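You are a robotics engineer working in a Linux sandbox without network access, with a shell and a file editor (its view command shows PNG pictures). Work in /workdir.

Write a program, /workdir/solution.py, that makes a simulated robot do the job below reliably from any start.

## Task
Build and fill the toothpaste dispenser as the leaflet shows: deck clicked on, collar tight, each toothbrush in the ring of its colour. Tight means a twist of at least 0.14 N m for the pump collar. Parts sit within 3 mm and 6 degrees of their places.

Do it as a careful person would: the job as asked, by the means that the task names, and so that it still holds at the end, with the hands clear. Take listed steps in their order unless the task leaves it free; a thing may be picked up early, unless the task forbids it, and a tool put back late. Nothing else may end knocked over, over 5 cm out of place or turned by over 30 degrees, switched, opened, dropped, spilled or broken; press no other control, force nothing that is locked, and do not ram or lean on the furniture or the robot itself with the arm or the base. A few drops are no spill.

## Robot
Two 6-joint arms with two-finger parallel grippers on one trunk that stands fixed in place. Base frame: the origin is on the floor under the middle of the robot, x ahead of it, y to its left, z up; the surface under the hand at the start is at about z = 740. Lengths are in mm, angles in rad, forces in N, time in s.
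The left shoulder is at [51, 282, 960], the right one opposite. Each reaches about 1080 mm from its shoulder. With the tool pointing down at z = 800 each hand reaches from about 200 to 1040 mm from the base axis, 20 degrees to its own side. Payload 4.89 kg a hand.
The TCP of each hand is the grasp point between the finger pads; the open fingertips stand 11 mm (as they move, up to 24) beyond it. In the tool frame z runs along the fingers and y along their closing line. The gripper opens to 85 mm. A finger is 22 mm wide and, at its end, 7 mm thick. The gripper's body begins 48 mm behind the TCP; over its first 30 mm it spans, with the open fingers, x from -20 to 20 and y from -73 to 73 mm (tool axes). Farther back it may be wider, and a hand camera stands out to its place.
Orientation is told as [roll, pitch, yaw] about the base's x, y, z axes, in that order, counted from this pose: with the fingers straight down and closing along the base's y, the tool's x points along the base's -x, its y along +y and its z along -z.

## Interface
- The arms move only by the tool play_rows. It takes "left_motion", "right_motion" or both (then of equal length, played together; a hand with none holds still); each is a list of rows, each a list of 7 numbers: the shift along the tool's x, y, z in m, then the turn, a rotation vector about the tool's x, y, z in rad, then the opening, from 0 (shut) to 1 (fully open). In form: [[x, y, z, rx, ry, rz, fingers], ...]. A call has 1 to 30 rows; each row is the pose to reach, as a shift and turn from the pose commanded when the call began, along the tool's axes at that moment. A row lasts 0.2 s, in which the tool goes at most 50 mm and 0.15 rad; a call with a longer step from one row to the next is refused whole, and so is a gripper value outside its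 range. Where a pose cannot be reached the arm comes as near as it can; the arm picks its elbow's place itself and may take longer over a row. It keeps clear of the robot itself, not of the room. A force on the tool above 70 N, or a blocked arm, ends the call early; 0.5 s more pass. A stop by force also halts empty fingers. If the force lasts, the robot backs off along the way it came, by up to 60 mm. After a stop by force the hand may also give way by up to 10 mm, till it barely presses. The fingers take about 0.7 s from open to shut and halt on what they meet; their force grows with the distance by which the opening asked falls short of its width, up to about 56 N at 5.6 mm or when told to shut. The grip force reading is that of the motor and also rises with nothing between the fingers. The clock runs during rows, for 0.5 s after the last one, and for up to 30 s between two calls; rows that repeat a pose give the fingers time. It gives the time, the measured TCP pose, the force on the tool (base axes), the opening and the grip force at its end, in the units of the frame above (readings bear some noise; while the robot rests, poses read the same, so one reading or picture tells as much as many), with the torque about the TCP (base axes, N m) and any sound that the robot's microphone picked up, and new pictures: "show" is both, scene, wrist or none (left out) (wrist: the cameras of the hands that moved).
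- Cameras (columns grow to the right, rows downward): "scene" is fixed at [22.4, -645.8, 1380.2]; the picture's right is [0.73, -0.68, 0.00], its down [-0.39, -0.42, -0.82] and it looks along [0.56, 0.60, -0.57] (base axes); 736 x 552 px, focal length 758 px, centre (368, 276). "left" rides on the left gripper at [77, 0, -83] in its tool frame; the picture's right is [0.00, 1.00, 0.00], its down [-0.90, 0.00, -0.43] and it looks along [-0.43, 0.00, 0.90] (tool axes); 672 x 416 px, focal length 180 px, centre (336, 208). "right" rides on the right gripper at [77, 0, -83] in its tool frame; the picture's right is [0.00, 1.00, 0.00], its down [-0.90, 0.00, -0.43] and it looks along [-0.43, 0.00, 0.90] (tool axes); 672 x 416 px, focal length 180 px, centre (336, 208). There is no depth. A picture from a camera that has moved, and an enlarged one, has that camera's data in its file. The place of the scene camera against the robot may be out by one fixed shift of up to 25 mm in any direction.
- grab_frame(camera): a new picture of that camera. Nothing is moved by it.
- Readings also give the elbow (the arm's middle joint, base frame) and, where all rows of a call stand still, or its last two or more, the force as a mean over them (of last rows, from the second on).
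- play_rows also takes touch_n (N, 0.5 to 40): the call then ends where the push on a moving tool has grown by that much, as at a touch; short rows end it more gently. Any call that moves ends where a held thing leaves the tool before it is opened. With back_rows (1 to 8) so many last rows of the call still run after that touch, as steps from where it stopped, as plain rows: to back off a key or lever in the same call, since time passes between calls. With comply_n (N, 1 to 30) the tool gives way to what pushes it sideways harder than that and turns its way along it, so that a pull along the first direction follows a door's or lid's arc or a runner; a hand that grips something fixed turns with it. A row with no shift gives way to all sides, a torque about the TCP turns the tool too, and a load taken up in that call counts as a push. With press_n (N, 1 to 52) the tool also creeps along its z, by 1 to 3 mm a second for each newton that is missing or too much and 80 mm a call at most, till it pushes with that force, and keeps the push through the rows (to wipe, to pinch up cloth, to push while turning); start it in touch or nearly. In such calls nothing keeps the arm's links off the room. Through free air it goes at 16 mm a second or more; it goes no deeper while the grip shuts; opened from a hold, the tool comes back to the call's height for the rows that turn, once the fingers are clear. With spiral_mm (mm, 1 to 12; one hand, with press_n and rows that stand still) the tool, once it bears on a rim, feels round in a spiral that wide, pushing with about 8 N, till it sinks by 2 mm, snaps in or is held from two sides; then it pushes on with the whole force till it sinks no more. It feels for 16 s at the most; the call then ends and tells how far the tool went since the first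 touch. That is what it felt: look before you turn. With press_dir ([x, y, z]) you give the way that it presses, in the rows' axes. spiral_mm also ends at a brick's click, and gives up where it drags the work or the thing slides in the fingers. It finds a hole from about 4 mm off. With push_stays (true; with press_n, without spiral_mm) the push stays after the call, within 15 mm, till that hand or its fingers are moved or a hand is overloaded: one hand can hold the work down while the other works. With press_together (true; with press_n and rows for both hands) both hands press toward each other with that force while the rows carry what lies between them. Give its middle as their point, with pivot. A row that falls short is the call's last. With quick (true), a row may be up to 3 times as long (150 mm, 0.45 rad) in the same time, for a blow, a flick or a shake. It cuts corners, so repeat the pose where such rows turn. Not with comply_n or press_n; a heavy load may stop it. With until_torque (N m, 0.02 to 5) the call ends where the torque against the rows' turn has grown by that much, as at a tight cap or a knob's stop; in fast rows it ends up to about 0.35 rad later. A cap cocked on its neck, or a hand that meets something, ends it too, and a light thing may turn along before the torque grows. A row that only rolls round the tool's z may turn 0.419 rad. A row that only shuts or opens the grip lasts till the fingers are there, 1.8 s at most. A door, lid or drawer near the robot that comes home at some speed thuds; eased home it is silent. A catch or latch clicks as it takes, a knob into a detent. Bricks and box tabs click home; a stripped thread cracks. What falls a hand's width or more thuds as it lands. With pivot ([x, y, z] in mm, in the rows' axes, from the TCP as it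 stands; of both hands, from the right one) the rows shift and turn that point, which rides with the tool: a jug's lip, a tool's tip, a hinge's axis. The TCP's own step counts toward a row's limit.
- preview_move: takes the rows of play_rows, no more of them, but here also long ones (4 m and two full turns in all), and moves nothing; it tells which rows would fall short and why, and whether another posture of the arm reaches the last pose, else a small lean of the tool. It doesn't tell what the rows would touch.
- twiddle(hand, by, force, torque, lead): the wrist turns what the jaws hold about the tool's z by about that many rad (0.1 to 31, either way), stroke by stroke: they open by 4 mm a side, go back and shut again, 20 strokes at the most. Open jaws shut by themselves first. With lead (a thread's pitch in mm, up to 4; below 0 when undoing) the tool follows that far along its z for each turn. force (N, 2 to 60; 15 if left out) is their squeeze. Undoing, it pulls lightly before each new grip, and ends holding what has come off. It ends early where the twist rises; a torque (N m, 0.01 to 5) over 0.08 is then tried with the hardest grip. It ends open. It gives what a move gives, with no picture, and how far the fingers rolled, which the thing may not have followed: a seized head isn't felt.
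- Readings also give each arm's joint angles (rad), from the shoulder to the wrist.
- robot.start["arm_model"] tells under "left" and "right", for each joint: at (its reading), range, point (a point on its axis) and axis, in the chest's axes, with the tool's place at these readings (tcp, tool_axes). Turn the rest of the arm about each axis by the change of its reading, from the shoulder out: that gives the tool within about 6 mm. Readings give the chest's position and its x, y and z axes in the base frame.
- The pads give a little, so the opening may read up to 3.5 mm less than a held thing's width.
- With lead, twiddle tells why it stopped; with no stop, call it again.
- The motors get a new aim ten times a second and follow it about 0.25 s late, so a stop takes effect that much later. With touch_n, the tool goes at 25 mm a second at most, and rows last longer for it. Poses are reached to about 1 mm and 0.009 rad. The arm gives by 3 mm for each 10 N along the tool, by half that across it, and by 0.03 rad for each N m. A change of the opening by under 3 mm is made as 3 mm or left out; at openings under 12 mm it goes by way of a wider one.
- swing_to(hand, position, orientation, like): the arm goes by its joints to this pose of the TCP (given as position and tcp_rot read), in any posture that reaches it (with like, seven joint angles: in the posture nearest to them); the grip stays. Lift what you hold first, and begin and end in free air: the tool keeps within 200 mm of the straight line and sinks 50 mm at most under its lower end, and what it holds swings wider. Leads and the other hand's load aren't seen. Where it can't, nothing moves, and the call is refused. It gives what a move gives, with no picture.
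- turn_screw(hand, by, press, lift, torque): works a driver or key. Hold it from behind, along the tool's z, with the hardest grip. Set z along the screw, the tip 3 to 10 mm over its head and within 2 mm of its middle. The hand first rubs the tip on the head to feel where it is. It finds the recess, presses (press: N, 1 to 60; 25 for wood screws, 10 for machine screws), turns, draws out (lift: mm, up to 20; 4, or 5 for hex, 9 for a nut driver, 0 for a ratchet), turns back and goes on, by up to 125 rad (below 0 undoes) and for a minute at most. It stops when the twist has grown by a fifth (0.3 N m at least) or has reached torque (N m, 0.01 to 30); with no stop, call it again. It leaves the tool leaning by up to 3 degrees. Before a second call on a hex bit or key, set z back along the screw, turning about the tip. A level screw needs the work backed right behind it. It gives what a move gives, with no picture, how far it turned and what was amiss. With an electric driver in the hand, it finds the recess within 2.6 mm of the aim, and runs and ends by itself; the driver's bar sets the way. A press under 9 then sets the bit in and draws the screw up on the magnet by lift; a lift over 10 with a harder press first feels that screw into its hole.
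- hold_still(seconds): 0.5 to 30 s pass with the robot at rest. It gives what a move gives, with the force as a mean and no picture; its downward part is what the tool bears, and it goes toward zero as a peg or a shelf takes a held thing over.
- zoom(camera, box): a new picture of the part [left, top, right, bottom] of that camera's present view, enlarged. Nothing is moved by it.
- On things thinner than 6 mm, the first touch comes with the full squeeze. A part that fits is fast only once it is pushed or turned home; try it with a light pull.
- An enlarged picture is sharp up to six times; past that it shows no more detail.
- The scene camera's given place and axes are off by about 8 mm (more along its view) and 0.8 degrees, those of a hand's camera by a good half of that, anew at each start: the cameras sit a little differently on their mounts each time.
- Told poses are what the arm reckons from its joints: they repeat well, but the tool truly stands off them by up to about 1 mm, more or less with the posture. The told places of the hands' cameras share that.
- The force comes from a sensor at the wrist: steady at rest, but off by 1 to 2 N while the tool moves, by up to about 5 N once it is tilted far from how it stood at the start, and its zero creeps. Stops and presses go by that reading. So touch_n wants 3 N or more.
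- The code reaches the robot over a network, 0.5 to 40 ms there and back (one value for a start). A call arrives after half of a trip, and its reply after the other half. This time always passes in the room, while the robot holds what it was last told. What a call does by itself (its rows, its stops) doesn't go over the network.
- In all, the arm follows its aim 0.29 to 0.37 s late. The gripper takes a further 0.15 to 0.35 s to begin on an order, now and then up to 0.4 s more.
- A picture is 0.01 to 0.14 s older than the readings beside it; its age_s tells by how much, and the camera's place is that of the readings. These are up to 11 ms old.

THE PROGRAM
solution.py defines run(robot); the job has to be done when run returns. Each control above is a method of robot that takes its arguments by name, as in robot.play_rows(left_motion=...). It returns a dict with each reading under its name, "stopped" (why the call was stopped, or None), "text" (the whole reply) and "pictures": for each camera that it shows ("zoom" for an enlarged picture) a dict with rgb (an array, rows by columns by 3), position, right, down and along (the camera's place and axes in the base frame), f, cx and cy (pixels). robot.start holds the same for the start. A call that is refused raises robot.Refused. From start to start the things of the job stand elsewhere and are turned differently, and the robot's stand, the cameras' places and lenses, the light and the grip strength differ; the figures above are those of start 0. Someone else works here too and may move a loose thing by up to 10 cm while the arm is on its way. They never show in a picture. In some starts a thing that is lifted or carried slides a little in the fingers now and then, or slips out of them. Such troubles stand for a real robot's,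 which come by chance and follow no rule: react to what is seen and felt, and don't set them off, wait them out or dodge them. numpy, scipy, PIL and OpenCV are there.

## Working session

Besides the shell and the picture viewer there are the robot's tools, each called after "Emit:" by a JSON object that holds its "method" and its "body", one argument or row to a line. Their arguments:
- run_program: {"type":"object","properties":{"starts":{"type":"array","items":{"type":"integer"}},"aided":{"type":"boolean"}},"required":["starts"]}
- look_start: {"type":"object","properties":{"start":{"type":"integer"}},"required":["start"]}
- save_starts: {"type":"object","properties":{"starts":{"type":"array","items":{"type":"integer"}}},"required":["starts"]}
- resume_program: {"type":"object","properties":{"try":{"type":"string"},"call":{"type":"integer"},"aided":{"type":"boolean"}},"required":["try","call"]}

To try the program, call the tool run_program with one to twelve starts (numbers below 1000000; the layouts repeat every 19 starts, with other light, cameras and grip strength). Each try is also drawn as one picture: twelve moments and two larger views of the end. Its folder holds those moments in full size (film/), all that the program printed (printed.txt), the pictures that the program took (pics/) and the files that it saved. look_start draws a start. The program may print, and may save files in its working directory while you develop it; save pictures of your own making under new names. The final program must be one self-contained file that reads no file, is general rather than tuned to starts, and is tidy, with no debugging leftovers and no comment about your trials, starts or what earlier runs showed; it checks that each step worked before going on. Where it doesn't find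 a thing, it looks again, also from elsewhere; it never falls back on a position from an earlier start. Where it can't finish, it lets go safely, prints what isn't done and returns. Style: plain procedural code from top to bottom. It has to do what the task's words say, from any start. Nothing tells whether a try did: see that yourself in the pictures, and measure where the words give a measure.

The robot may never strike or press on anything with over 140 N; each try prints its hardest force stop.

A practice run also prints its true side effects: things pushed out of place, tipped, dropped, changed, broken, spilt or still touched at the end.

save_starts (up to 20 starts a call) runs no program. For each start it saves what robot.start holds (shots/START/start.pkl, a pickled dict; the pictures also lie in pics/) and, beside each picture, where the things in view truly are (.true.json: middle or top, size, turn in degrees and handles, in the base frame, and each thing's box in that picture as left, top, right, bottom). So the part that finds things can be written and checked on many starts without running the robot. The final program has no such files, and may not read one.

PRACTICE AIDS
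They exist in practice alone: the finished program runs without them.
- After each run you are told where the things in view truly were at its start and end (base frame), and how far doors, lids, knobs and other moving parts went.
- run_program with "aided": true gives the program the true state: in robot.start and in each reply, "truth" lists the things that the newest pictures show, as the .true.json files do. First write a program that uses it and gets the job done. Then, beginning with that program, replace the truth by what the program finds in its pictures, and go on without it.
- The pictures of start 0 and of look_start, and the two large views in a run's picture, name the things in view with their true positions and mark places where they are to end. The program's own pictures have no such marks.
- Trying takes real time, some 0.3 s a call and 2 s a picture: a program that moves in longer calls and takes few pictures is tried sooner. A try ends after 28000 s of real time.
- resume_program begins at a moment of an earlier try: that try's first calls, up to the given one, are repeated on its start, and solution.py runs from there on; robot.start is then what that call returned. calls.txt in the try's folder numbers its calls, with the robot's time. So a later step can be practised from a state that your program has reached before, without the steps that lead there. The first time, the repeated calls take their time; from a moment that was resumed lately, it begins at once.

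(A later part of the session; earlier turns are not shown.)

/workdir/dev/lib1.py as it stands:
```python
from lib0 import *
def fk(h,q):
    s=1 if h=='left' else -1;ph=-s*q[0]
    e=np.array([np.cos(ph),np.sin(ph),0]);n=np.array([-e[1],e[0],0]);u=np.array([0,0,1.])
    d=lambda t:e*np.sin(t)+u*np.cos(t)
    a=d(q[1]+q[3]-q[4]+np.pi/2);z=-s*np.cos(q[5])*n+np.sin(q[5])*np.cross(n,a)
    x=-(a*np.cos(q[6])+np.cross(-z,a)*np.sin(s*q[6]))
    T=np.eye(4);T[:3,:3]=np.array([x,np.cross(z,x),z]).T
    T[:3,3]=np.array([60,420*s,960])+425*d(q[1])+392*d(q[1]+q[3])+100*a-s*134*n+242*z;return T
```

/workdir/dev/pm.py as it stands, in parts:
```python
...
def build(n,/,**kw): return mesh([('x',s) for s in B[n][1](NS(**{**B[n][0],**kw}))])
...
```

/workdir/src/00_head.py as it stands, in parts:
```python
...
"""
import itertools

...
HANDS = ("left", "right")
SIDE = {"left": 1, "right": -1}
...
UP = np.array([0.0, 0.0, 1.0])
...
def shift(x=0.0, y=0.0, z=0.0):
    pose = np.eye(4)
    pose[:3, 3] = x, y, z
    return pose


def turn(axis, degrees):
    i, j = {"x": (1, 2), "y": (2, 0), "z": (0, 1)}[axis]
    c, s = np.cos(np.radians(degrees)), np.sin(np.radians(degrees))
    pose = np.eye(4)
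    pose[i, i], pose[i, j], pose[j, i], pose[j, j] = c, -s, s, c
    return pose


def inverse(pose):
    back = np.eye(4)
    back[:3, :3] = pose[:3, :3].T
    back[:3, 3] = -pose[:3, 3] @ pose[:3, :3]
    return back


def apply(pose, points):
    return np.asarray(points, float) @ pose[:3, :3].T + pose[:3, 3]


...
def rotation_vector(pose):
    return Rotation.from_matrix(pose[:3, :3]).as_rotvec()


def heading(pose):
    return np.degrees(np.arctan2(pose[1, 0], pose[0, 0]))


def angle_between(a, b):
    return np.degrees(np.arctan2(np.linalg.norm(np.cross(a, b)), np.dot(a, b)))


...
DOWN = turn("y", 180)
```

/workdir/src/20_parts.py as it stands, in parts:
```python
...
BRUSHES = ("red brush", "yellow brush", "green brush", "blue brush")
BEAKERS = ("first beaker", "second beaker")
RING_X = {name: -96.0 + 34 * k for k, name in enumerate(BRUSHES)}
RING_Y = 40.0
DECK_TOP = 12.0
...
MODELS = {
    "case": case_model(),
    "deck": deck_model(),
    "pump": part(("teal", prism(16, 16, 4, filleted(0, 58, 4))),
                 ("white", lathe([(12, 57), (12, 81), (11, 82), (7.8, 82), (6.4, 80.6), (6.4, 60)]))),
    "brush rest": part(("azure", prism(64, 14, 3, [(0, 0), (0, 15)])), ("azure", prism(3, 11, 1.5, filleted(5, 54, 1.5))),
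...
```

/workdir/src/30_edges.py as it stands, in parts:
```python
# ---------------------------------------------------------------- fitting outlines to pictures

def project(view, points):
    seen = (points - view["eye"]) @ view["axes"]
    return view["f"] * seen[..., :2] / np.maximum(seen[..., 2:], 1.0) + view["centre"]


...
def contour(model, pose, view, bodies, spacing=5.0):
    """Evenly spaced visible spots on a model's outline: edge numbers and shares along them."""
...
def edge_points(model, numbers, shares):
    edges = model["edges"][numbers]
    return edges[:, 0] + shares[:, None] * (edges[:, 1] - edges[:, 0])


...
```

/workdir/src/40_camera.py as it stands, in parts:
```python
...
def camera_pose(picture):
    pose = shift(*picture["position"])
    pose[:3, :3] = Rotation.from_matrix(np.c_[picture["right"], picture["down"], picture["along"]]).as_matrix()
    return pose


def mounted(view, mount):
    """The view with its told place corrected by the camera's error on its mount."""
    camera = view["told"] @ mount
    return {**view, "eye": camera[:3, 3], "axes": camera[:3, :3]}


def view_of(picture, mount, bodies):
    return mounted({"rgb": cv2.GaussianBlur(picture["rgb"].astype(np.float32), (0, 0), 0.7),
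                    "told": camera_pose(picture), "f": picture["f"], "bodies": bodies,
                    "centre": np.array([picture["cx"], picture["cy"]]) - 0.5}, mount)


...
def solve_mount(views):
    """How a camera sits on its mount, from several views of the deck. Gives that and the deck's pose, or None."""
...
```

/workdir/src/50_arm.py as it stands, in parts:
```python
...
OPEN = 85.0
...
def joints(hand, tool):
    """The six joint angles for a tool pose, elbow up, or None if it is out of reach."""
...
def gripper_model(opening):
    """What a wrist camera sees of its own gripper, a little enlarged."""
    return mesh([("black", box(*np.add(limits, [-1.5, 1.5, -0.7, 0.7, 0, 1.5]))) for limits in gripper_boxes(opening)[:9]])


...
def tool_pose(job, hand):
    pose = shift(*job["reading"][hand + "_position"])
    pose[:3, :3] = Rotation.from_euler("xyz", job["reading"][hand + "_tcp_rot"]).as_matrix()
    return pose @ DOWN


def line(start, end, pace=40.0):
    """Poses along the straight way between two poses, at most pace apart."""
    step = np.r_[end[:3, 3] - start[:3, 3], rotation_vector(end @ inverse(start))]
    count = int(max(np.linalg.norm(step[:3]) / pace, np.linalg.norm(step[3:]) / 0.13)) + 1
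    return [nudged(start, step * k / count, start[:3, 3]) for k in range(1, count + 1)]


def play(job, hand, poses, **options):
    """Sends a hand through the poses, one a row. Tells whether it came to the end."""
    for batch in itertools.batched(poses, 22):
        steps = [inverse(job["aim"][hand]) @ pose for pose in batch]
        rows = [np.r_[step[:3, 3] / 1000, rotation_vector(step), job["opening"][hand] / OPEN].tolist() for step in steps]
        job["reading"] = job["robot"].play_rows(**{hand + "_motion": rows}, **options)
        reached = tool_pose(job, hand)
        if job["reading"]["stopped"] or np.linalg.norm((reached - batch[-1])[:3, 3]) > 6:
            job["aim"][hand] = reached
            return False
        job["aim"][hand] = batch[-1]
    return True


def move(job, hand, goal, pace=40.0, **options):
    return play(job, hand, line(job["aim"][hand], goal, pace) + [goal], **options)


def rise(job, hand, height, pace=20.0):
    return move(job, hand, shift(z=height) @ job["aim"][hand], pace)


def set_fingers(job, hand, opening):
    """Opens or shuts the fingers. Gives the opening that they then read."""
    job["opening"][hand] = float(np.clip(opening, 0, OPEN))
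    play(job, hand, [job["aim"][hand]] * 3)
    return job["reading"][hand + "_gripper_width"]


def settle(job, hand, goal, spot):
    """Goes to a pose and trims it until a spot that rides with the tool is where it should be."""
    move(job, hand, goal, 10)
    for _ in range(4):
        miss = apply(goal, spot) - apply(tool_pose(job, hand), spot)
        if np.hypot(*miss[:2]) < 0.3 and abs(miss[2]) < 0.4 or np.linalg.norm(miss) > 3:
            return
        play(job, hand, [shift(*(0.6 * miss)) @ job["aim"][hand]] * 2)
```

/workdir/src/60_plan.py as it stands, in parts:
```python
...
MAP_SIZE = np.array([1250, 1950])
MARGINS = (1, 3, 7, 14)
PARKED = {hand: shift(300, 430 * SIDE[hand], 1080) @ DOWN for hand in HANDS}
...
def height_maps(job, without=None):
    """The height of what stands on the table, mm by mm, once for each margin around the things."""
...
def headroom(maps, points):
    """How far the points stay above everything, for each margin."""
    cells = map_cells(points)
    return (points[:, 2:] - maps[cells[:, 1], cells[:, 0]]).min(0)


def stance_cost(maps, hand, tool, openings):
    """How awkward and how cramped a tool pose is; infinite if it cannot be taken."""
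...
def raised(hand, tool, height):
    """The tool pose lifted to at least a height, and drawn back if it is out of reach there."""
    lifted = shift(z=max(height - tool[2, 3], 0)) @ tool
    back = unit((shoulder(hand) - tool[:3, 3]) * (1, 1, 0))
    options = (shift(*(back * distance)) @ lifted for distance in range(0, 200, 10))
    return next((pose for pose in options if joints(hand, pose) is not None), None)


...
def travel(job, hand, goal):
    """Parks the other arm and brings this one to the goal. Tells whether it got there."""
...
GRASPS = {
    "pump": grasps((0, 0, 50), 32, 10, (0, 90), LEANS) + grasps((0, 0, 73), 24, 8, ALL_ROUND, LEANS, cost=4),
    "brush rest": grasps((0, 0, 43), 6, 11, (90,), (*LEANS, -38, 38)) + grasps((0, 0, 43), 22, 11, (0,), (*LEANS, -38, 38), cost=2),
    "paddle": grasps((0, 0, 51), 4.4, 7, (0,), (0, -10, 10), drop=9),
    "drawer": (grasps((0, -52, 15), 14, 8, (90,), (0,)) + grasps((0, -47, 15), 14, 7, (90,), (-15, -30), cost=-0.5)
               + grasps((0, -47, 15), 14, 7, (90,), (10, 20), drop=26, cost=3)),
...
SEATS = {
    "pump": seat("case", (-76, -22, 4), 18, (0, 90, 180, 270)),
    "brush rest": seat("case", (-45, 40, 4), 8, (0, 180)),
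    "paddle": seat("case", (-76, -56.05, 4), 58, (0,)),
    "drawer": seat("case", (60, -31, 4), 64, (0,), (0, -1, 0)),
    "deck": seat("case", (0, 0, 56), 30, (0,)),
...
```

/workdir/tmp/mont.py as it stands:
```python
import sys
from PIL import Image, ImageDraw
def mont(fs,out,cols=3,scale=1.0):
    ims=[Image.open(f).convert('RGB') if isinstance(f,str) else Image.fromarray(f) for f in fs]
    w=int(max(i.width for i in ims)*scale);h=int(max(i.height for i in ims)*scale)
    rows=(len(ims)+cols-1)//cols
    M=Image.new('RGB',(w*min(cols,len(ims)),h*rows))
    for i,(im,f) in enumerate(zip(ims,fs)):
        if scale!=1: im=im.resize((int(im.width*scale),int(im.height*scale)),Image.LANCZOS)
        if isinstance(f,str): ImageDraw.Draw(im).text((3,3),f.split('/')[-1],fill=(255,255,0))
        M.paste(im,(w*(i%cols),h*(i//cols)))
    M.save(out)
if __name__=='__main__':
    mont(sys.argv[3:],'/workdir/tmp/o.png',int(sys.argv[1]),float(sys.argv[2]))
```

View /workdir/tmp/o.png

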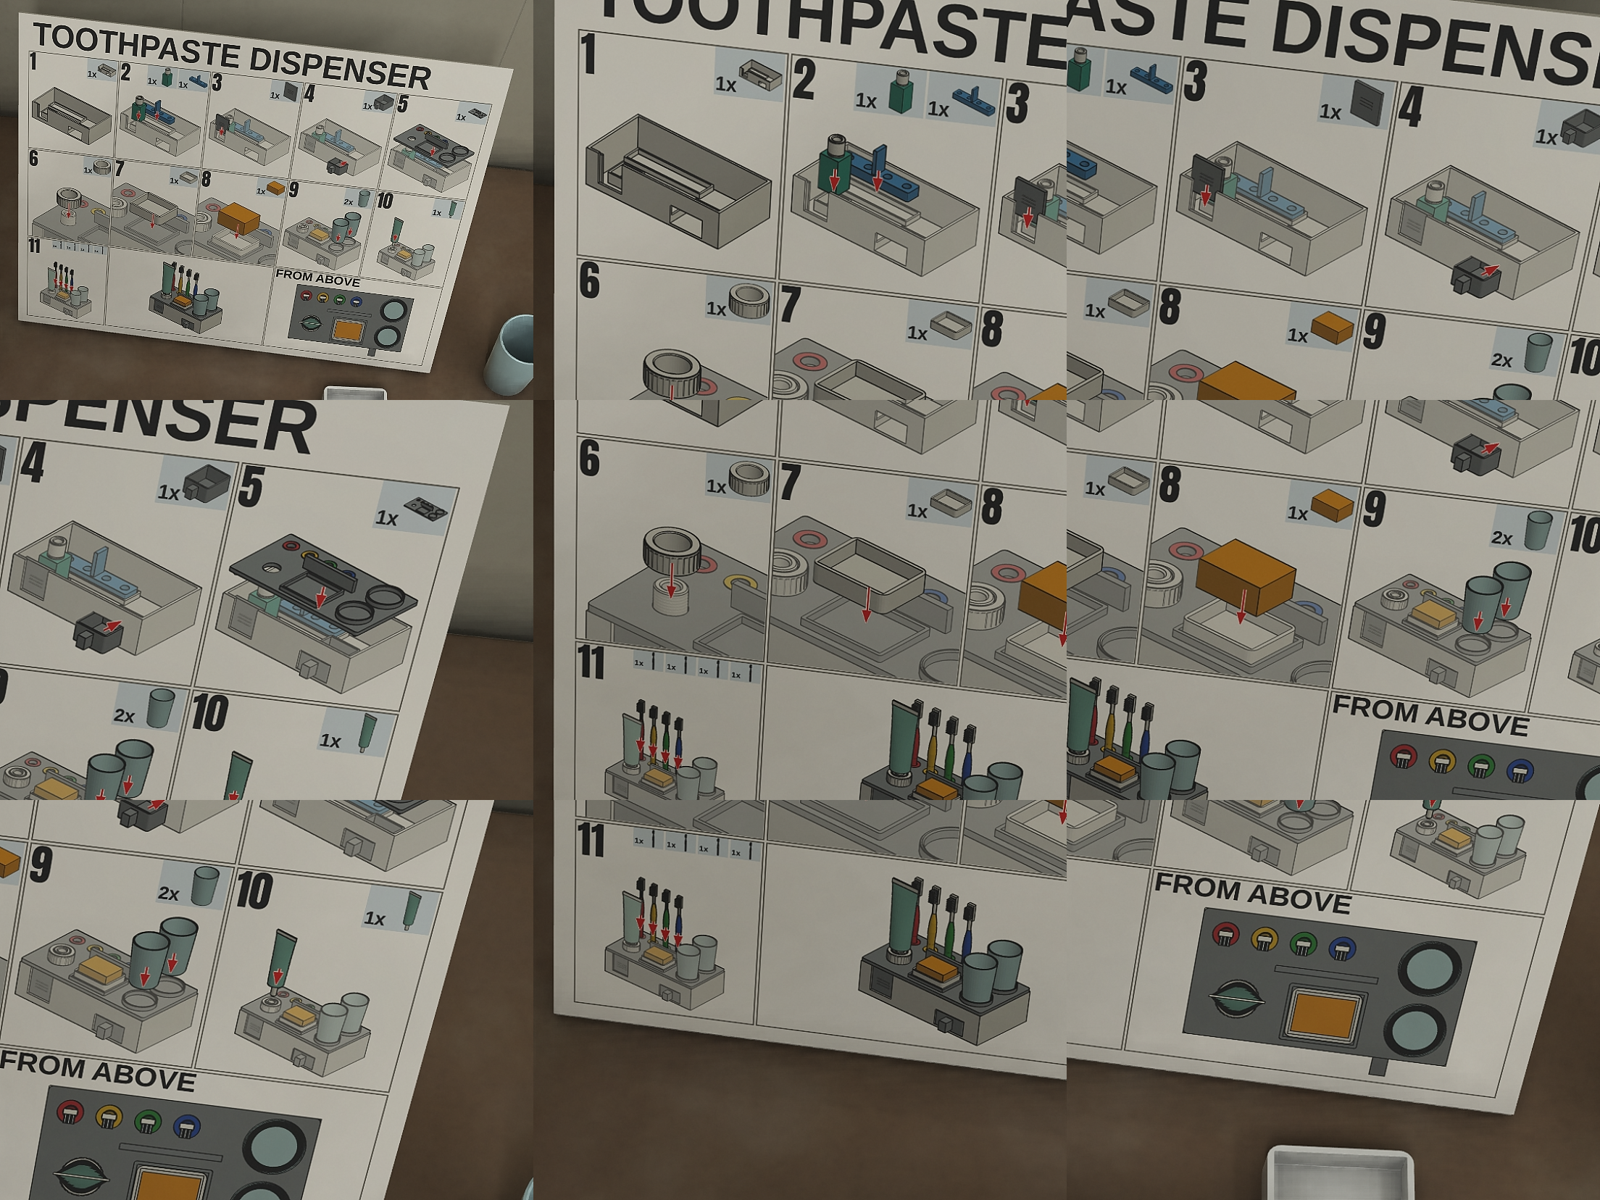

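```bash
cd /workdir && python3 - <<'E'
s=open('src/00_head.py').read().replace("import itertools","import functools\nimport itertools");open('src/00_head.py','w').write(s)
s=open('src/50_arm.py').read().replace("""    for batch in itertools.batched(poses, 22):
""","""    for first in range(0, len(poses), 22):
        batch = poses[first:first + 22]
""").replace("""            job["aim"][hand] = reached
""","""            note(job, "stop", job["reading"]["stopped"], (reached - batch[-1])[:3, 3], job["reading"][hand + "_contact_force"])  # DEBUG
            job["aim"][hand] = reached
""").replace("""        if np.hypot(*miss[:2]) < 0.3""","""        note(job, "  settle", miss)  # DEBUG
        if np.hypot(*miss[:2]) < 0.3""");open('src/50_arm.py','w').write(s)
E
cat >> src/60_plan.py <<'E'

def seat_poses(job, name):
    """The poses in which a part is in its place, and the way out of it."""
    parent = job["poses"][SEATS[name]["parent"]]
    if SEATS[name]["parent"] == "pump":
        parent = shift(*apply(parent, (0, 0, 80))) @ turn("z", heading(job["poses"]["case"])) @ shift(z=-80)
    return [parent @ pose for pose in SEATS[name]["poses"]], parent[:3, :3] @ SEATS[name]["way"]


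def nearest(poses, pose):
    return max(poses, key=lambda other: np.sum(other[:3, :3] * pose[:3, :3]))


def offset(name, a, b):
    """How far apart two poses of a part are, in mm and in degrees."""
    middle = MODELS[name]["middle"]
    turned = angle_between(a[:3, 2], b[:3, 2]) if name in ROUND else np.degrees(np.linalg.norm(rotation_vector(inverse(a) @ b)))
    return np.linalg.norm(apply(a, middle) - apply(b, middle)), turned


def ways_to_take(maps, name, pose):
    """Each hand and grasp that can take a part from a pose, with its cost and the opening to come with."""
    found = []
    for hand, grasp in itertools.product(HANDS, GRASPS[name]):
        tool = pose @ grasp["tool"]
        if joints(hand, shift(z=HOVER) @ tool) is None:
            continue
        cost, opening = min((stance_cost(maps, hand, tool, (opening, grasp["width"])) + extra, opening)
                            for spare, extra in ((22, 0), (13, 0.5), (7, 1.5))
                            for opening in [min(grasp["width"] + spare, OPEN)])
        if cost < np.inf:
            crossing = max(-SIDE[hand] * tool[1, 3], 0) / 150
            found.append({"hand": hand, "grasp": grasp, "opening": opening, "cost": cost + grasp["cost"] + crossing})
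    return sorted(found, key=lambda plan: plan["cost"])


def best_transfer(maps, takes, targets, way, depth):
    """The cheapest of the ways to take a part that also brings it to one of the targets, or None."""
    best = None
    for take, target in itertools.product(takes, targets):
        if best and take["cost"] >= best["cost"]:
            break
        hand, grasp = take["hand"], take["grasp"]
        tool = target @ grasp["tool"]
        before = shift(*(way * (depth + 4))) @ tool
        if joints(hand, shift(z=35) @ before) is None or stance_cost(maps, hand, before, (grasp["width"],)) == np.inf:
            continue
        cost = take["cost"] + stance_cost(maps, hand, shift(*(way * grasp["drop"])) @ tool, (grasp["width"], grasp["width"] + RELEASE))
        if cost < (best["cost"] if best else np.inf):
            best = {**take, "target": target, "cost": cost}
    return best

E
sed -i 's/^MARGINS = (1, 3, 7, 14)/MARGINS = (1, 3, 7, 14)\nHOVER = 55.0\nRELEASE = 7.0/' src/60_plan.py
sed -i 's/^RING_X = /ROUND = ("collar", *BEAKERS)\nRING_X = /' src/20_parts.py
cat > src/70_look.py <<'E'

# ---------------------------------------------------------------- looking at things

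STANDING = (8, 8, 0.7, 0.004, 0.004, 0.2)
LOOSE = (5, 5, 5, 0.08, 0.08, 0.1)
GRIPPED = (3, 0.6, 3, 0.02, 0.1, 0.04)


def zoom(job, hand, box):
    picture = job["robot"].zoom(camera=hand, box=[int(value) for value in box])["pictures"]["zoom"]
    tool = camera_pose(picture) @ inverse(job["lens"][hand]["place"])
    gripper = gripper_model(round(job["reading"][hand + "_gripper_width"]))
    keep_picture(job, hand, picture, tool)  # DEBUG
    return {**view_of(picture, job["mount"][hand], [(gripper, tool)]), "tool": tool}


def look(job, hand, points):
    """An enlarged view of the points from where the hand stands."""
    lens = job["lens"][hand]
    pixels = project(mounted({**lens, "told": tool_pose(job, hand) @ lens["place"]}, job["mount"][hand]), points)
    low, high = np.clip([pixels.min(0) - 10, pixels.max(0) + 10], 0, lens["size"])
    half = np.maximum(high - low, lens["size"] / 6) / 2
    middle = np.clip((low + high) / 2, half, lens["size"] - half)
    return zoom(job, hand, [*(middle - half), *(middle + half)])


def look_at(job, hand, name):
    return look(job, hand, apply(job["poses"][name], MODELS[name]["dots"]))


def others(job, name):
    return [(MODELS[other], pose) for other, pose in job["poses"].items() if other != name]


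def set_pose(job, name, pose):
    """Notes where a thing is. What is built into the dispenser moves with the case and the deck."""
    motion = pose @ inverse(job["poses"][name])
    for other in job["built"] if name in ("case", "deck") and name in job["built"] else [name]:
        job["poses"][other] = motion @ job["poses"][other]


def measure(job, hand, name, slack, **options):
    """Corrects the pose of a thing from a new picture. Tells whether the thing was seen there."""
    view = look_at(job, hand, name)
    pose, found = fit(MODELS[name], job["poses"][name], [view], others(job, name), slack, **options)
    show_fit(job, name, view, pose, found)  # DEBUG
    if found > 0.2:
        set_pose(job, name, pose)
    return found > 0.2


def measure_grip(job, hand):
    """Corrects how the held part sits in the fingers. Tells whether it is still there."""
    name, grip = job["held"][hand]
    tool = tool_pose(job, hand)
    job["poses"][name] = tool @ grip
    if not measure(job, hand, name, GRIPPED, frame=tool @ shift(z=15)):
        return False
    job["held"][hand] = name, inverse(tool) @ job["poses"][name]
    return True


def calibrate(job, hand):
    """Finds how a hand's camera sits on its mount by looking at the deck from several sides."""
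    middle, views = apply(job["poses"]["deck"], (-15, 10, DECK_TOP)), []
    for yaw, lean, distance in ((-90, 0, 240), (-45, 0, 330), (0, -25, 230), (0, 10, 260), (45, 0, 330), (90, 0, 230), (135, 0, 250)):
        tool = shift(*middle) @ turn("z", SIDE[hand] * yaw) @ turn("y", lean) @ DOWN @ shift(-55, 0, 84 - distance)
        if joints(hand, tool) is not None and travel(job, hand, tool):
            views.append(look(job, hand, apply(job["poses"]["deck"], MODELS["deck"]["corners"] * 1.1)))
    solved = solve_mount(views)
    note(job, "calibrated", hand, len(views), solved and (six(solved[0]), six(solved[1])))  # DEBUG
    if solved:
        job["mount"][hand], job["poses"]["deck"] = solved
    return solved is not None

E
cat > src/80_handle.py <<'E'

# ---------------------------------------------------------------- taking and placing

SEARCH = [(0, 0), (0, 0), (0.5, 0), (-0.5, 0), (0, 0.5), (0, -0.5), (0.7, 0.7), (-0.7, -0.7), (0.7, -0.7), (-0.7, 0.7)]


def let_go(job, hand, width):
    """Opens the fingers a little and lifts the hand off."""
    name, grip = job["held"][hand]
    job["poses"][name], job["held"][hand] = tool_pose(job, hand) @ grip, None
    set_fingers(job, hand, width + RELEASE)
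    rise(job, hand, 30, 10)
    job["opening"][hand] = OPEN
    play(job, hand, line(job["aim"][hand], raised(hand, job["aim"][hand], job["aim"][hand][2, 3] + 25), 8))


def take(job, name, plan):
    """Grips a part and lifts it. Tells whether the hand holds it."""
    hand, grasp, planned = plan["hand"], plan["grasp"], job["poses"][name]
    job["opening"][hand] = OPEN
    if not travel(job, hand, shift(z=HOVER) @ planned @ grasp["tool"]):
        return False
    if not measure(job, hand, name, LOOSE if name in ("tube", "paddle", *BRUSHES) else STANDING):
        return False
    tool = job["poses"][name] @ grasp["tool"]
    set_fingers(job, hand, plan["opening"])
    move(job, hand, shift(z=30) @ tool)
    if not move(job, hand, tool, 4, touch_n=6):
        rise(job, hand, HOVER)
        return False
    measure(job, hand, name, LOOSE)
    width = set_fingers(job, hand, grasp["width"] - grasp["squeeze"])
    note(job, "gripped", name, width, job["reading"][hand + "_gripper_force"], job["reading"][hand + "_contact_force"])  # DEBUG
    job["held"][hand] = name, inverse(tool_pose(job, hand)) @ job["poses"][name]
    return rise(job, hand, HOVER, 12) and measure_grip(job, hand)


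def insert(job, hand, target, way, depth, drop):
    """Feels the held part along the way into its place. Tells whether it went in."""
    name, grip = job["held"][hand]
    sideways = np.array([target[:3, 0], np.cross(way, target[:3, 0])])
    left = depth
    for aside in SEARCH:
        def tool(out):
            return shift(*(way * out + aside @ sideways)) @ target @ inverse(grip)

        settle(job, hand, tool(left + 2), grip[:3, 3])
        trim = shift(*(job["aim"][hand] - tool(left + 2))[:3, 3] * 0.5)
        end = drop - 1.0 if drop == 0 and way[2] > 0.5 else drop
        outs = [out for out in np.arange(left + 0.5, end, -1.5) if out > left - 4 or out < end + 4 or round((left - out) / 1.5) % 3 == 0]
        play(job, hand, [trim @ tool(out) for out in [*outs, end]], touch_n=5)
        left = (tool_pose(job, hand) @ grip - target)[:3, 3] @ way
        note(job, "insert", name, aside, "left", round(left, 2), job["reading"][hand + "_contact_force"])  # DEBUG
        if left < drop + 1.5:
            return True
        move(job, hand, shift(*(2 * way)) @ job["aim"][hand])
    return False


def put_in(job, name, plan):
    hand, grasp, parent, depth = plan["hand"], plan["grasp"], SEATS[name]["parent"], SEATS[name]["depth"]
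    way = seat_poses(job, name)[1]
    if not travel(job, hand, shift(*(way * (depth + 5) + 5 * UP)) @ plan["target"] @ inverse(job["held"][hand][1])):
        return False
    if not measure_grip(job, hand):
        return False
    if name != "deck":
        measure(job, hand, "deck" if "deck" in job["built"] else "case", STANDING)
    if parent not in ("case", "deck"):
        measure(job, hand, parent, (0.5, 0.5, 0.2, 0.002, 0.002, 0.01), spreads=(0.8, 0.4, 0.25))
    targets, way = seat_poses(job, name)
    target = shift(z=0.5 * (name == "drawer")) @ nearest(targets, plan["target"])
    done = insert(job, hand, target, way, depth, {"deck": 5, "collar": 8}.get(name, grasp["drop"]))
    if name == "deck":
        play(job, hand, [job["aim"][hand]] * 12, press_n=45)
        note(job, job["reading"]["text"], "left", (tool_pose(job, hand) @ job["held"][hand][1] - target)[:3, 3])  # DEBUG
        job["aim"][hand] = tool_pose(job, hand)
    if name == "collar":
        move(job, hand, shift(z=-9) @ job["aim"][hand], 1.5, touch_n=4)
        note(job, "left", (tool_pose(job, hand) @ job["held"][hand][1] - target)[:3, 3])  # DEBUG
        job["reading"] = job["robot"].twiddle(hand=hand, by=12, force=25, torque=0.2, lead=3)
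        note(job, job["reading"]["text"], "left", (tool_pose(job, hand) @ job["held"][hand][1] - target)[:3, 3])  # DEBUG
        job["aim"][hand] = tool_pose(job, hand)
    let_go(job, hand, grasp["width"])
    if done:
        job["poses"][name] = target
    measure(job, hand, name, LOOSE)
    note(job, "placed", name, done, offset(name, job["poses"][name], target))  # DEBUG
    return done


def set_down(job, name, plan):
    hand, target = plan["hand"], plan["target"]
    if not travel(job, hand, shift(z=15) @ target @ inverse(job["held"][hand][1])) or not measure_grip(job, hand):
        return False
    move(job, hand, shift(z=6) @ target @ inverse(job["held"][hand][1]))
    move(job, hand, shift(z=-2) @ target @ inverse(job["held"][hand][1]), 1.5, touch_n=4)
    let_go(job, hand, plan["grasp"]["width"])
    return measure(job, hand, name, STANDING)


def install(job, name):
    maps = height_maps(job, name)
    plan = best_transfer(maps, ways_to_take(maps, name, job["poses"][name]), *seat_poses(job, name), SEATS[name]["depth"])
    note(job, "=== install", name, plan and (plan["hand"], plan["cost"], plan["opening"], six(plan["grasp"]["tool"])))  # DEBUG
    if plan is None:
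        return False
    if name == "deck":
        travel(job, plan["hand"], shift(z=70) @ plan["target"] @ plan["grasp"]["tool"])
        measure(job, plan["hand"], "case", STANDING)
    if take(job, name, plan) and put_in(job, name, plan):
        job["built"].append(name)
    return name in job["built"]


def new_job(robot):
    job = {"robot": robot, "reading": robot.start, "poses": {}, "built": ["case"], "held": dict.fromkeys(HANDS),
           "opening": dict.fromkeys(HANDS, OPEN), "mount": dict.fromkeys(HANDS, np.eye(4)), "aim": {}, "lens": {}}
    for hand in HANDS:
        picture = robot.grab_frame(camera=hand)["pictures"][hand]
        job["aim"][hand] = tool_pose(job, hand)
        job["lens"][hand] = {"place": inverse(job["aim"][hand]) @ camera_pose(picture), "f": picture["f"],
                             "centre": np.array([picture["cx"], picture["cy"]]), "size": np.array(picture["rgb"].shape[1::-1])}
    return job

E
cat > dev/dbg.py <<'E'

import pickle as _pickle, time as _time, os as _os, json as _json, glob as _glob
np.set_printoptions(precision=2,suppress=True,linewidth=200)
_N=[0]
def six(T): return np.r_[T[:3,3],Rotation.from_matrix(T[:3,:3]).as_euler('xyz',degrees=True)]
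def note(job,*a):
    with open('log.txt','a') as f: print(f"[{job['reading']['t']:.0f}s c{_time.process_time():.0f}]",*a,file=f)
def draw(v,bodies,others=()):
    im=(255*(np.clip(v['rgb'],0,255)/255)**.8).astype(np.uint8)
    for i,(m,T) in enumerate(bodies):
        n,s=contour(m,T,v,bodies[:i]+bodies[i+1:]+list(others))
        for u in project(v,apply(T,edge_points(m,n,s))): im[int(round(u[1])):int(round(u[1]))+1,int(round(u[0]))]=(255,0,255)
    return im
def keep_picture(job,hand,picture,tool):
    _N[0]+=1;_os.makedirs('v',exist_ok=True)
    p=dict(picture);p['rgb']=cv2.imencode('.jpg',p['rgb'],[cv2.IMWRITE_JPEG_QUALITY,97,cv2.IMWRITE_JPEG_SAMPLING_FACTOR,cv2.IMWRITE_JPEG_SAMPLING_FACTOR_444])[1]
    j={k:v for k,v in job.items() if k not in('robot','reading','views','free')};j['reading']={k:v for k,v in job['reading'].items() if k not in('pictures','arm_model')}
    _pickle.dump(dict(picture=p,hand=hand,tool=tool,job=j),open(f'v/{_N[0]:03d}.pkl','wb'))
def show_fit(job,name,view,pose,found):
    old=job['poses'].get(name,pose);m=MODELS[name]['middle']
    note(job,f'  fit#{_N[0]}',name,np.round(found,2),'d',apply(pose,m)-apply(old,m),np.degrees(rotation_vector(pose@inverse(old))))
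    im=draw(view,[(MODELS[name],pose)],others(job,name));cv2.putText(im,f'{_N[0]} {name} {np.round(found,2)}',(5,20),0,0.7,(255,255,0),2)
    cv2.imwrite(f'v/{_N[0]:03d}.jpg',im[...,::-1],[cv2.IMWRITE_JPEG_QUALITY,92,cv2.IMWRITE_JPEG_SAMPLING_FACTOR,cv2.IMWRITE_JPEG_SAMPLING_FACTOR_444])
_NAMES={'dispenser case':'case','brush rest':'brush rest','paste pump':'pump','push paddle':'paddle','floss drawer':'drawer','mint toothpaste':'tube','small beaker':'first beaker','soap holder':'soap holder','amber soap':'soap','top deck':'deck','pump collar':'collar',**{c+' toothbrush':c+' brush' for c in('red','yellow','green','blue')}}
def true_poses(items):
    P={}
    for t in items:
        n=_NAMES.get(t['name'])
        if n is None: continue
        c=t['centre']
        if n=='tube': T=shift(c[0],c[1],753)@turn('z',t['yaw'])@turn('x',96.3)@shift(0,0,-77.5)
        else: T=shift(*c)@turn('z',t['yaw'])@shift(*-MODELS[n]['middle']);T[2,3]=t['foot_top_z'][0]
        if n=='first beaker' and n in P and np.linalg.norm((P[n]-T)[:3,3])>20: n='second beaker'
        P[n]=T
    if 'paddle' in P: P['paddle block']=P['paddle']@shift(0,45,-4)
    for k,c in enumerate(('yellow','blue','red','green')):
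        if c+' brush' in P: P['brush block']=P[c+' brush']@shift(67.5-45*k,0,-4)
    return P
def layout_truth(s):
    items=[]
    for d in _glob.glob('/workdir/shots/*'):
        if int(d.split('/')[-1])%19==s%19:
            for f in _glob.glob(d+'/pics/*.true.json'):
                j=_json.load(open(f));items+=j if isinstance(j,list) else j['things']
    f=f'/workdir/runs/009_start{s%19}/truth.pkl'
    if _os.path.exists(f): items+=_pickle.load(open(f,'rb'))
    return true_poses(items)
E
cat > dev/all.py <<'E'
import glob,sys,pickle,time
for f in sorted(glob.glob('/workdir/src/*.py'))+['/workdir/dev/dbg.py']: exec(compile(open(f).read(),f,'exec'))
sys.path.insert(0,'/workdir/tmp')
from mont import mont
def load(run,n):
    d=pickle.load(open(f'/workdir/runs/{run}/v/{n:03d}.pkl','rb'));d['picture']['rgb']=cv2.imdecode(d['picture']['rgb'],1);j=d['job'];h=d['hand']
    return {**view_of(d['picture'],j['mount'][h],[(gripper_model(round(j['reading'][h+'_gripper_width'])),d['tool'])]),'tool':d['tool'],'hand':h},j
E
cat > tmp/p1.py <<'E'
exec(open('/workdir/dev/all.py').read())
for s in range(19):
    P=layout_truth(s);job=dict(poses=P,built=['case']);out=[];t=time.time()
    for name in SEATS:
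        if name not in P: out.append(name+'?');P[name]=seat_poses(job,name)[0][0];continue
        if name=='drawer': deck=P.pop('deck')
        maps=height_maps(job,name);tk=ways_to_take(maps,name,P[name])
        plan=best_transfer(maps,tk,*seat_poses(job,name),SEATS[name]['depth'])
        if name=='drawer': P['deck']=deck
        out.append(f"{name[:6]}:{plan['hand'][0]}{plan['cost']:.0f}" if plan else f'{name.upper()}({len(tk)})')
        P[name]=seat_poses(job,name)[0][0]
    print(s,' '.join(out),round(time.time()-t))
E
head -c 300 shots/0/pics/*scene*.true.json; echo; python3 tmp/p1.py
```

```text
{"time_s": 0.0, "things": [{"name": "dispenser case", "centre": [566.0, 4.0, 771.0], "size": [236.0, 126.0, 62.0], "yaw": 87.0, "tilt": 0, "foot_top_z": [740.0, 802.0], "box": [247, 221, 428, 367]}, {"name": "brush rest", "centre": [395.0, 214.0, 767.0], "size": [128.0, 28.0, 54.0], "yaw": -14.0, "t
0 pump:l1 brush :l1 PADDLE(10) drawer:l3 deck:l0 collar:l1 soap h:r0 soap:r0 first :r0 second:r0 TUBE(0) red br:r1 yellow:r2 green :r1 blue b:r1 3
1 pump:l0 brush :l1 PADDLE(8) drawer:l3 deck:r0 collar:l1 soap h:r0 soap:r0 first :r0 second:r0 tube:l6 red br:r1 yellow:r2 green :r1 blue b:r1 3
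2 pump:l0 brush :l4 PADDLE(8) drawer:r4 deck:r0 collar:l1 soap h:r0 soap:r0 first :r0 second:r0 tube:l5 red br:r1 yellow:r2 green :r1 blue b:r1 3
3 pump:l0 brush :l1 PADDLE(12) drawer:l3 deck:r0 collar:l1 soap h:r0 soap:r0 first :r0 second:r0 tube:l5 red br:r0 yellow:r2 green :r1 blue b:r1 3
4 pump:r0 brush :l1 PADDLE(8) drawer:l3 deck:r0 collar:l1 soap h:r0 soap:r0 first :r0 second:r0 tube:l5 red br:r1 yellow:r2 green :r1 blue b:r1 3
5 pump:l0 brush :l0 PADDLE(10) drawer:l3 deck:l0 collar:l1 soap h:r0 soap:r0 first :r0 second:r0 TUBE(0) red br:r1 yellow:r2 green :r1 blue b:r1 3
6 pump:l1 brush :l1 PADDLE(6) drawer:l3 deck:r0 collar:l1 soap h:r0 soap:r0 first :r0 second:r0 tube:l5 red br:r1 yellow:r2 green :r1 blue b:r1 2
7 pump:l1 brush :l1 PADDLE(6) drawer:l4 deck:l0 collar:l1 soap h:r0 soap:r0 first :r0 second:r0 tube:l5 red br:r2 yellow:r3 green :r2 blue b:r1 2
8 pump:l0 brush :l1 PADDLE(12) drawer:l3 deck:r0 collar:l1 soap h:r0 soap:r0 first :r0 second:r0 tube:l6 red br:r0 yellow:r2 green :r1 blue b:r1 3
9 pump:l7 brush :r2 PADDLE(12) drawer:r4 deck:r0 collar:r1 soap h:r0 soap:r0 first :r0 second:r0 TUBE(0) red br:r1 YELLOW BRUSH(5) green :r2 blue b:r2 2
10 pump:l0 brush :l1 PADDLE(12) drawer:l3 deck:r0 collar:l1 soap h:r0 soap:r0 first :r0 second:r0 tube:l5 red br:r1 yellow:r2 green :r1 blue b:r1 3
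11 pump:r1 brush :l1 PADDLE(6) drawer:l3 deck:l0 collar:l1 soap h:r0 soap:r0 first :r0 second:r0 tube:l5 red br:r1 yellow:r2 green :r2 blue b:r1 2
12 pump:l0 brush :l1 PADDLE(10) drawer:l3 deck:r0 collar:l1 soap h:r0 soap:r0 first :r0 second:r0 tube:l5 red br:r0 yellow:r2 green :r1 blue b:r1 2
13 pump:l1 brush :l2 PADDLE(6) drawer:l4 deck:r0 collar:l3 soap h:r1 soap:r0 first :r0 second:r0 tube:l5 red br:r1 yellow:r2 green :r1 blue b:r1 2
14 pump:l0 brush :l0 PADDLE(12) drawer:l3 deck:r0 collar:l1 soap h:r0 soap:r0 first :r0 second:r0 TUBE(0) red br:r1 yellow:r2 green :r1 blue b:r2 3
15 pump:l0 brush :l1 PADDLE(8) drawer:l3 deck:r0 collar:l1 soap h:r1 soap:r0 first :r0 second:r0 tube:l5 red br:r1 yellow:r2 green :r1 blue b:r1 2
16 pump:l0 brush :l1 PADDLE(12) drawer:l4 deck:r0 collar:l1 soap h:r0 soap:r0 first :r0 second:r0 tube:l8 red br:r1 yellow:r2 green :r2 blue b:r1 3
17 pump:l0 brush :l0 PADDLE(6) drawer:l3 deck:l0 collar:l1 soap h:r0 soap:r0 first :l0 second:r0 tube:l5 red br:r1 yellow:r2 green :r1 blue b:r1 2
18 pump:l0 brush :l1 PADDLE(6) drawer:l3 deck:r0 collar:l1 soap h:r1 soap:r0 first :r0 second:r0 tube:l6 red br:r0 yellow:r2 green :r1 blue b:r1 2
```

```bash
cd /workdir && sed -i 's/(0, -10, 10), drop=9)/(0, -10, 10), drop=10)/' src/60_plan.py && cat > dev/main1.py <<'E'

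def run(robot):
    job=new_job(robot);s=int(_os.getcwd().split('start')[-1].split('_')[0])
    job['poses']=layout_truth(s)
    job['poses']['leaflet']=shift(job['poses']['case'][0,3]+170,job['poses']['case'][1,3],TABLE)@turn('z',-90)
    C=_pickle.load(open('/workdir/dev/cal009.pkl','rb'))
    for h in HANDS:
        if (s,h) in C: job['mount'][h]=C[s,h]
        else: calibrate(job,h)
    for name in SEATS:
        if name=='drawer':
            maps=height_maps(job,'deck');takes=ways_to_take(maps,'deck',job['poses']['deck'])
            for y in range(-300,-620,-20):
                for x in range(50,400,20):
                    T=shift(job['poses']['deck'][0,3]+x,y,TABLE)
                    if headroom(maps,apply(T,MODELS['deck']['dots']))[-1]>-.1: break
                else: continue
                break
            plan=best_transfer(maps,takes,[T,T@turn('z',180)],UP,10)
            take(job,'deck',plan) and set_down(job,'deck',plan)
        if not install(job,name): break
    for h in HANDS: travel(job,h,PARKED[h])
E
cat > dev/build.sh <<'E'
#!/bin/bash
# dev/build.sh [main]  -> debug build ; dev/build.sh final -> clean build
cd /workdir
if [ "$1" = final ]; then cat src/*.py | grep -v '# DEBUG' > solution.py; else cat src/*.py dev/dbg.py $1 > solution.py; fi
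python3 -m py_compile solution.py && rm -rf __pycache__; wc -l solution.py
E
chmod +x dev/build.sh; dev/build.sh dev/main1.py; python3 tmp/p1.py | cut -c1-50
```

```text
1042 solution.py
0 pump:l1 brush :l1 paddle:l4 drawer:l3 deck:l0 co
1 pump:l0 brush :l1 paddle:l4 drawer:l3 deck:r0 co
2 pump:l0 brush :l4 paddle:l4 drawer:r4 deck:r0 co
3 pump:l0 brush :l1 paddle:l4 drawer:l3 deck:r0 co
4 pump:r0 brush :l1 paddle:l4 drawer:l3 deck:r0 co
5 pump:l0 brush :l0 paddle:l4 drawer:l3 deck:l0 co
6 pump:l1 brush :l1 paddle:l4 drawer:l3 deck:r0 co
7 pump:l1 brush :l1 paddle:l4 drawer:l4 deck:l0 co
8 pump:l0 brush :l1 paddle:l4 drawer:l3 deck:r0 co
9 pump:l7 brush :r2 paddle:r6 drawer:r4 deck:r0 co
10 pump:l0 brush :l1 paddle:l4 drawer:l3 deck:r0 c
11 pump:r1 brush :l1 paddle:l4 drawer:l3 deck:l0 c
12 pump:l0 brush :l1 paddle:l4 drawer:l3 deck:r0 c
13 pump:l1 brush :l2 PADDLE(6) drawer:l4 deck:r0 c
14 pump:l0 brush :l0 paddle:l4 drawer:l3 deck:r0 c
15 pump:l0 brush :l1 paddle:l4 drawer:l3 deck:r0 c
16 pump:l0 brush :l1 paddle:l5 drawer:l4 deck:r0 c
17 pump:l0 brush :l0 paddle:l4 drawer:l3 deck:l0 c
18 pump:l0 brush :l1 paddle:l4 drawer:l3 deck:r0 c
```

Emit:
{"method": "run_program", "body": {
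  "starts": [1,3],
  "aided": true
}}

```text
start 1: the program ran to its end; ended at 107 s after 83 calls; force stops 0; side effects: none; picture: runs/010_start1/film.png
truly, at the start (base frame, mm): dispenser case middle [678.0, -99.0, 771.0], turned -87.0 degrees; brush rest middle [657.0, 189.0, 767.0], turned 168.0 degrees; paste pump middle [496.0, 372.0, 781.0], turned 129.0 degrees; push paddle middle [567.0, 349.0, 772.0], turned -91.0 degrees; floss drawer middle [837.0, 244.0, 755.0], turned 159.0 degrees; mint toothpaste middle [496.0, 258.0, 753.0], turned -108.0 degrees; red toothbrush middle [717.0, -418.0, 837.0], turned -76.0 degrees; yellow toothbrush middle [696.0, -331.0, 837.0], turned -76.0 degrees; green toothbrush middle [728.0, -462.0, 837.0], turned -76.0 degrees; blue toothbrush middle [706.0, -375.0, 837.0], turned -76.0 degrees; small beaker middle [484.0, -341.0, 779.0], turned -179.0 degrees; small beaker middle [855.0, -331.0, 779.0], turned -43.0 degrees; soap holder middle [792.0, -183.0, 748.0], turned -86.0 degrees; amber soap middle [486.0, -191.0, 752.0], turned 178.0 degrees; top deck middle [503.0, -13.0, 756.0], turned -85.0 degrees; pump collar middle [636.0, 101.0, 748.0], turned -84.0 degrees
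truly, at the end (base frame, mm): dispenser case middle [676.0, -98.0, 771.0], turned -87.0 degrees; brush rest middle [657.0, 189.0, 767.0], turned 168.0 degrees; paste pump middle [651.0, -24.0, 799.0], turned 3.0 degrees; push paddle middle [567.0, 349.0, 772.0], turned -91.0 degrees; floss drawer middle [837.0, 244.0, 755.0], turned 159.0 degrees; mint toothpaste middle [496.0, 258.0, 753.0], turned -108.0 degrees; red toothbrush middle [717.0, -418.0, 837.0], turned -76.0 degrees; yellow toothbrush middle [696.0, -331.0, 837.0], turned -76.0 degrees; green toothbrush middle [728.0, -462.0, 837.0], turned -76.0 degrees; blue toothbrush middle [706.0, -375.0, 837.0], turned -76.0 degrees; small beaker middle [484.0, -341.0, 779.0], turned -179.0 degrees; small beaker middle [855.0, -331.0, 779.0], turned -43.0 degrees; soap holder middle [792.0, -183.0, 748.0], turned -86.0 degrees; amber soap middle [486.0, -191.0, 752.0], turned 178.0 degrees; top deck middle [503.0, -13.0, 756.0], turned -85.0 degrees; pump collar middle [636.0, 101.0, 748.0], turned -84.0 degrees

start 3: the program ran to its end; ended at 105 s after 81 calls; force stops 0; side effects: none; picture: runs/010_start3/film.png
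truly, at the start (base frame, mm): dispenser case middle [638.0, -153.0, 771.0], turned -103.0 degrees; brush rest middle [605.0, 45.0, 767.0], turned 21.0 degrees; paste pump middle [793.0, 148.0, 781.0], turned -79.0 degrees; push paddle middle [486.0, 281.0, 772.0], turned -112.0 degrees; floss drawer middle [448.0, 94.0, 755.0], turned -105.0 degrees; mint toothpaste middle [753.0, 236.0, 753.0], turned -126.0 degrees; red toothbrush middle [626.0, -488.0, 837.0], turned -88.0 degrees; yellow toothbrush middle [623.0, -398.0, 837.0], turned -88.0 degrees; green toothbrush middle [628.0, -533.0, 837.0], turned -88.0 degrees; blue toothbrush middle [625.0, -443.0, 837.0], turned -88.0 degrees; small beaker middle [424.0, -533.0, 779.0], turned 4.0 degrees; small beaker middle [528.0, -466.0, 779.0], turned 159.0 degrees; soap holder middle [426.0, -402.0, 748.0], turned 148.0 degrees; amber soap middle [490.0, -320.0, 752.0], turned -29.0 degrees; top deck middle [449.0, -107.0, 756.0], turned -88.0 degrees; pump collar middle [583.0, 116.0, 748.0], turned -90.0 degrees
truly, at the end (base frame, mm): dispenser case middle [638.0, -154.0, 771.0], turned -103.0 degrees; brush rest middle [605.0, 45.0, 767.0], turned 21.0 degrees; paste pump middle [634.0, -75.0, 799.0], turned 167.0 degrees; push paddle middle [486.0, 281.0, 772.0], turned -112.0 degrees; floss drawer middle [448.0, 94.0, 755.0], turned -105.0 degrees; mint toothpaste middle [753.0, 236.0, 753.0], turned -126.0 degrees; red toothbrush middle [626.0, -488.0, 837.0], turned -88.0 degrees; yellow toothbrush middle [623.0, -398.0, 837.0], turned -88.0 degrees; green toothbrush middle [628.0, -533.0, 837.0], turned -88.0 degrees; blue toothbrush middle [625.0, -443.0, 837.0], turned -88.0 degrees; small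 beaker middle [424.0, -533.0, 779.0], turned 4.0 degrees; small beaker middle [528.0, -466.0, 779.0], turned 159.0 degrees; soap holder middle [426.0, -402.0, 748.0], turned 148.0 degrees; amber soap middle [490.0, -320.0, 752.0], turned -29.0 degrees; top deck middle [449.0, -107.0, 756.0], turned -88.0 degrees; pump collar middle [583.0, 116.0, 748.0], turned -90.0 degrees
```

```bash
cd /workdir && for s in 1 3; do head -42 runs/010_start$s/log.txt | sed 's/the force on the tool changed.*got//'; done; python3 tmp/mont.py 3 0.9 runs/010_start1/v/*.jpg
```

```text
[0s c1] === install pump ('left', np.float64(0.4536610479362424), 54, array([ -0.  ,  -0.  ,  63.68, 180.  ,   0.  ,  90.  ]))
[9s c1]   fit#1 pump 0.68 d [-1.14 -0.29  0.06] [ 0.04 -0.01 -0.43]
[14s c1]   fit#2 pump 0.61 d [-0.05  0.01  0.05] [ 0.05 -0.07 -0.01]
[17s c1] gripped pump 31.9 55.6 [0.5, -0.3, 0.6]
[19s c1]   fit#3 pump 0.59 d [-0.48  0.48 -0.08] [ 0.01 -0.08  0.17]
[26s c1]   fit#4 pump 0.35 d [-0.33  0.15 -1.81] [ 0.61 -0.29  0.29]
[26s c1]   fit#5 case 0.44 d [-0.84  0.05 -0.65] [-0.13  0.09  0.08]
[27s c1]   settle [-0.16  0.21  0.1 ]
[29s c1] stop stopped in row 6 (left hand):  [ 0.37 -0.4  16.2 ] [0.6, -0.1, -0.8]
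[29s c1] insert pump (0, 0) left 15.2 [0.6, -0.1, -0.8]
[31s c1]   settle [ 0.3 -0.1  0.6]
[32s c1]   settle [0.4 0.  0.6]
[33s c1]   settle [-0.1 -0.1 -0.2]
[34s c1] stop stopped in row 5 (left hand):  [-0.54  0.43 15.94] [0.6, -0.3, -0.2]
[34s c1] insert pump (0, 0) left 15.3 [0.6, -0.3, -0.2]
[36s c1]   settle [0.23 0.13 1.2 ]
[37s c1]   settle [0.09 0.25 0.1 ]
[39s c1] stop stopped in row 5 (left hand):  [ 0.11  0.33 16.14] [0.4, 0.1, -0.4]
[39s c1] insert pump (0.5, 0) left 15.5 [0.4, 0.1, -0.4]
[41s c1]   settle [-0.46  0.01  0.9 ]
[42s c1]   settle [-0.46  0.01  1.  ]
[43s c1]   settle [ 0.3  0.2 -0.2]
[44s c1]   settle [ 0.3  0.2 -0.2]
[46s c1] stop stopped in row 5 (left hand):  [ 0.17 -0.21 15.95] [0.3, -0.4, -0.9]
[46s c1] insert pump (-0.5, 0) left 15.4 [0.3, -0.4, -0.9]
[48s c1]   settle [ 0.2  -0.69  0.4 ]
[49s c1]   settle [0.09 0.27 0.6 ]
[50s c1]   settle [0.03 0.27 0.6 ]
[51s c1]   settle [ 0.13  0.37 -0.5 ]
[54s c1] stop stopped in row 5 (left hand):  [ 0.07 -0.17 15.97] [0.9, -0.4, 0.4]
[54s c1] insert pump (0, 0.5) left 15.3 [0.9, -0.4, 0.4]
[56s c1]   settle [-0.1 -0.7  0.6]
[57s c1]   settle [-0.1  -0.47  0.6 ]
[58s c2]   settle [-0.3  0.5 -0.3]
[59s c2]   settle [ 0.72  0.75 -0.5 ]
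[62s c2] stop stopped in row 5 (left hand):  [ 0.18  0.27 16.38] [0.4, 0.2, -0.2]
[62s c2] insert pump (0, -0.5) left 15.5 [0.4, 0.2, -0.2]
[64s c2]   settle [0.62 0.39 0.9 ]
[65s c2]   settle [-0.38 -0.01  0.7 ]
[66s c2]   settle [-0.28 -0.01  0.6 ]
[67s c2]   settle [-0.18 -0.01 -0.5 ]
[69s c2] stop stopped in row 3 (left hand):  [ 0.37  0.15 15.9 ] [-0.1, 0.4, 0.6]
[0s c1] === install pump ('left', np.float64(0.46397796019763266), 54, array([  -0.  ,   -0.  ,   63.68, -180.  ,    0.  ,  -90.  ]))
[8s c1]   fit#1 pump 0.54 d [-0.07 -0.39  0.9 ] [0.04 0.11 0.35]
[14s c1]   fit#2 pump 0.47 d [-0.18 -0.27  0.54] [ 0.1  -0.1   0.09]
[16s c1] gripped pump 32.1 44.4 [0.2, 0.2, 0.5]
[18s c1]   fit#3 pump 0.58 d [ 0.15 -0.43  0.28] [ 0.21 -0.01 -0.26]
[24s c1]   fit#4 pump 0.48 d [-0.39 -0.85 -0.25] [-0.16  0.04  0.17]
[24s c1]   fit#5 case 0.46 d [-0.75 -0.27  0.79] [-0.08  0.03 -0.07]
[26s c1]   settle [-0.36  0.03 -0.49]
[26s c1]   settle [-0.26 -0.17  0.81]
[28s c1]   settle [-0.36  0.13 -0.39]
[29s c1]   settle [0.64 0.33 0.11]
[31s c1] stop stopped in row 6 (left hand):  [ 0.45 -0.01 15.17] [0.4, -0.3, -0.2]
[31s c1] insert pump (0, 0) left 14.19 [0.4, -0.3, -0.2]
[33s c1]   settle [-0.62  0.07  0.8 ]
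[34s c1]   settle [ 0.15 -0.15  0.3 ]
[36s c1] stop stopped in row 5 (left hand):  [ 0.33 -0.15 15.05] [1.3, -0.4, 0.0]
[36s c1] insert pump (0, 0) left 14.29 [1.3, -0.4, 0.0]
[38s c1]   settle [ 0.82 -0.36  1.2 ]
[39s c1]   settle [ 0.12 -0.11  0.3 ]
[41s c1] stop stopped in row 5 (left hand):  [-0.02  0.67 14.93] [0.1, 0.5, 0.4]
[41s c1] insert pump (0.5, 0) left 14.29 [0.1, 0.5, 0.4]
[43s c1]   settle [ 0.44 -0.13  0.8 ]
[44s c1]   settle [ 0.44 -0.03  0.9 ]
[45s c1]   settle [ 0.68  0.3  -0.  ]
[46s c1]   settle [-0.64  0.64 -0.1 ]
[48s c1] stop stopped in row 4 (left hand):  [-0.62 -0.15 15.01] [0.0, 0.5, 0.5]
[48s c1] insert pump (-0.5, 0) left 14.49 [0.0, 0.5, 0.5]
[50s c1]   settle [-0.52  0.    1.3 ]
[51s c1]   settle [ 0.25 -0.07  0.3 ]
[53s c1] stop stopped in row 5 (left hand):  [ 0.01  0.06 15.  ] [-0.5, 0.6, 1.0]
[53s c1] insert pump (0, 0.5) left 14.39 [-0.5, 0.6, 1.0]
[55s c1]   settle [-0.73  0.82  0.9 ]
[56s c1]   settle [-0.39 -0.17  0.9 ]
[57s c1]   settle [-0.19 -0.33  0.1 ]
[58s c1]   settle [ 0.55 -0.31 -0.3 ]
[61s c1] stop stopped in row 5 (left hand):  [ 0.85 -0.12 15.01] [0.1, 0.7, -0.5]
[61s c1] insert pump (0, -0.5) left 14.49 [0.1, 0.7, -0.5]
[63s c1]   settle [ 0.5  -0.42  1.  ]
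[64s c1]   settle [0.35 0.41 0.9 ]
[65s c1]   settle [0.35 0.21 0.  ]
[66s c1]   settle [-0.64 -0.23  0.  ]
[68s c1] stop stopped in row 5 (left hand):  [-0.19  0.01 14.71] [-0.2, 0.7, -0.1]
```

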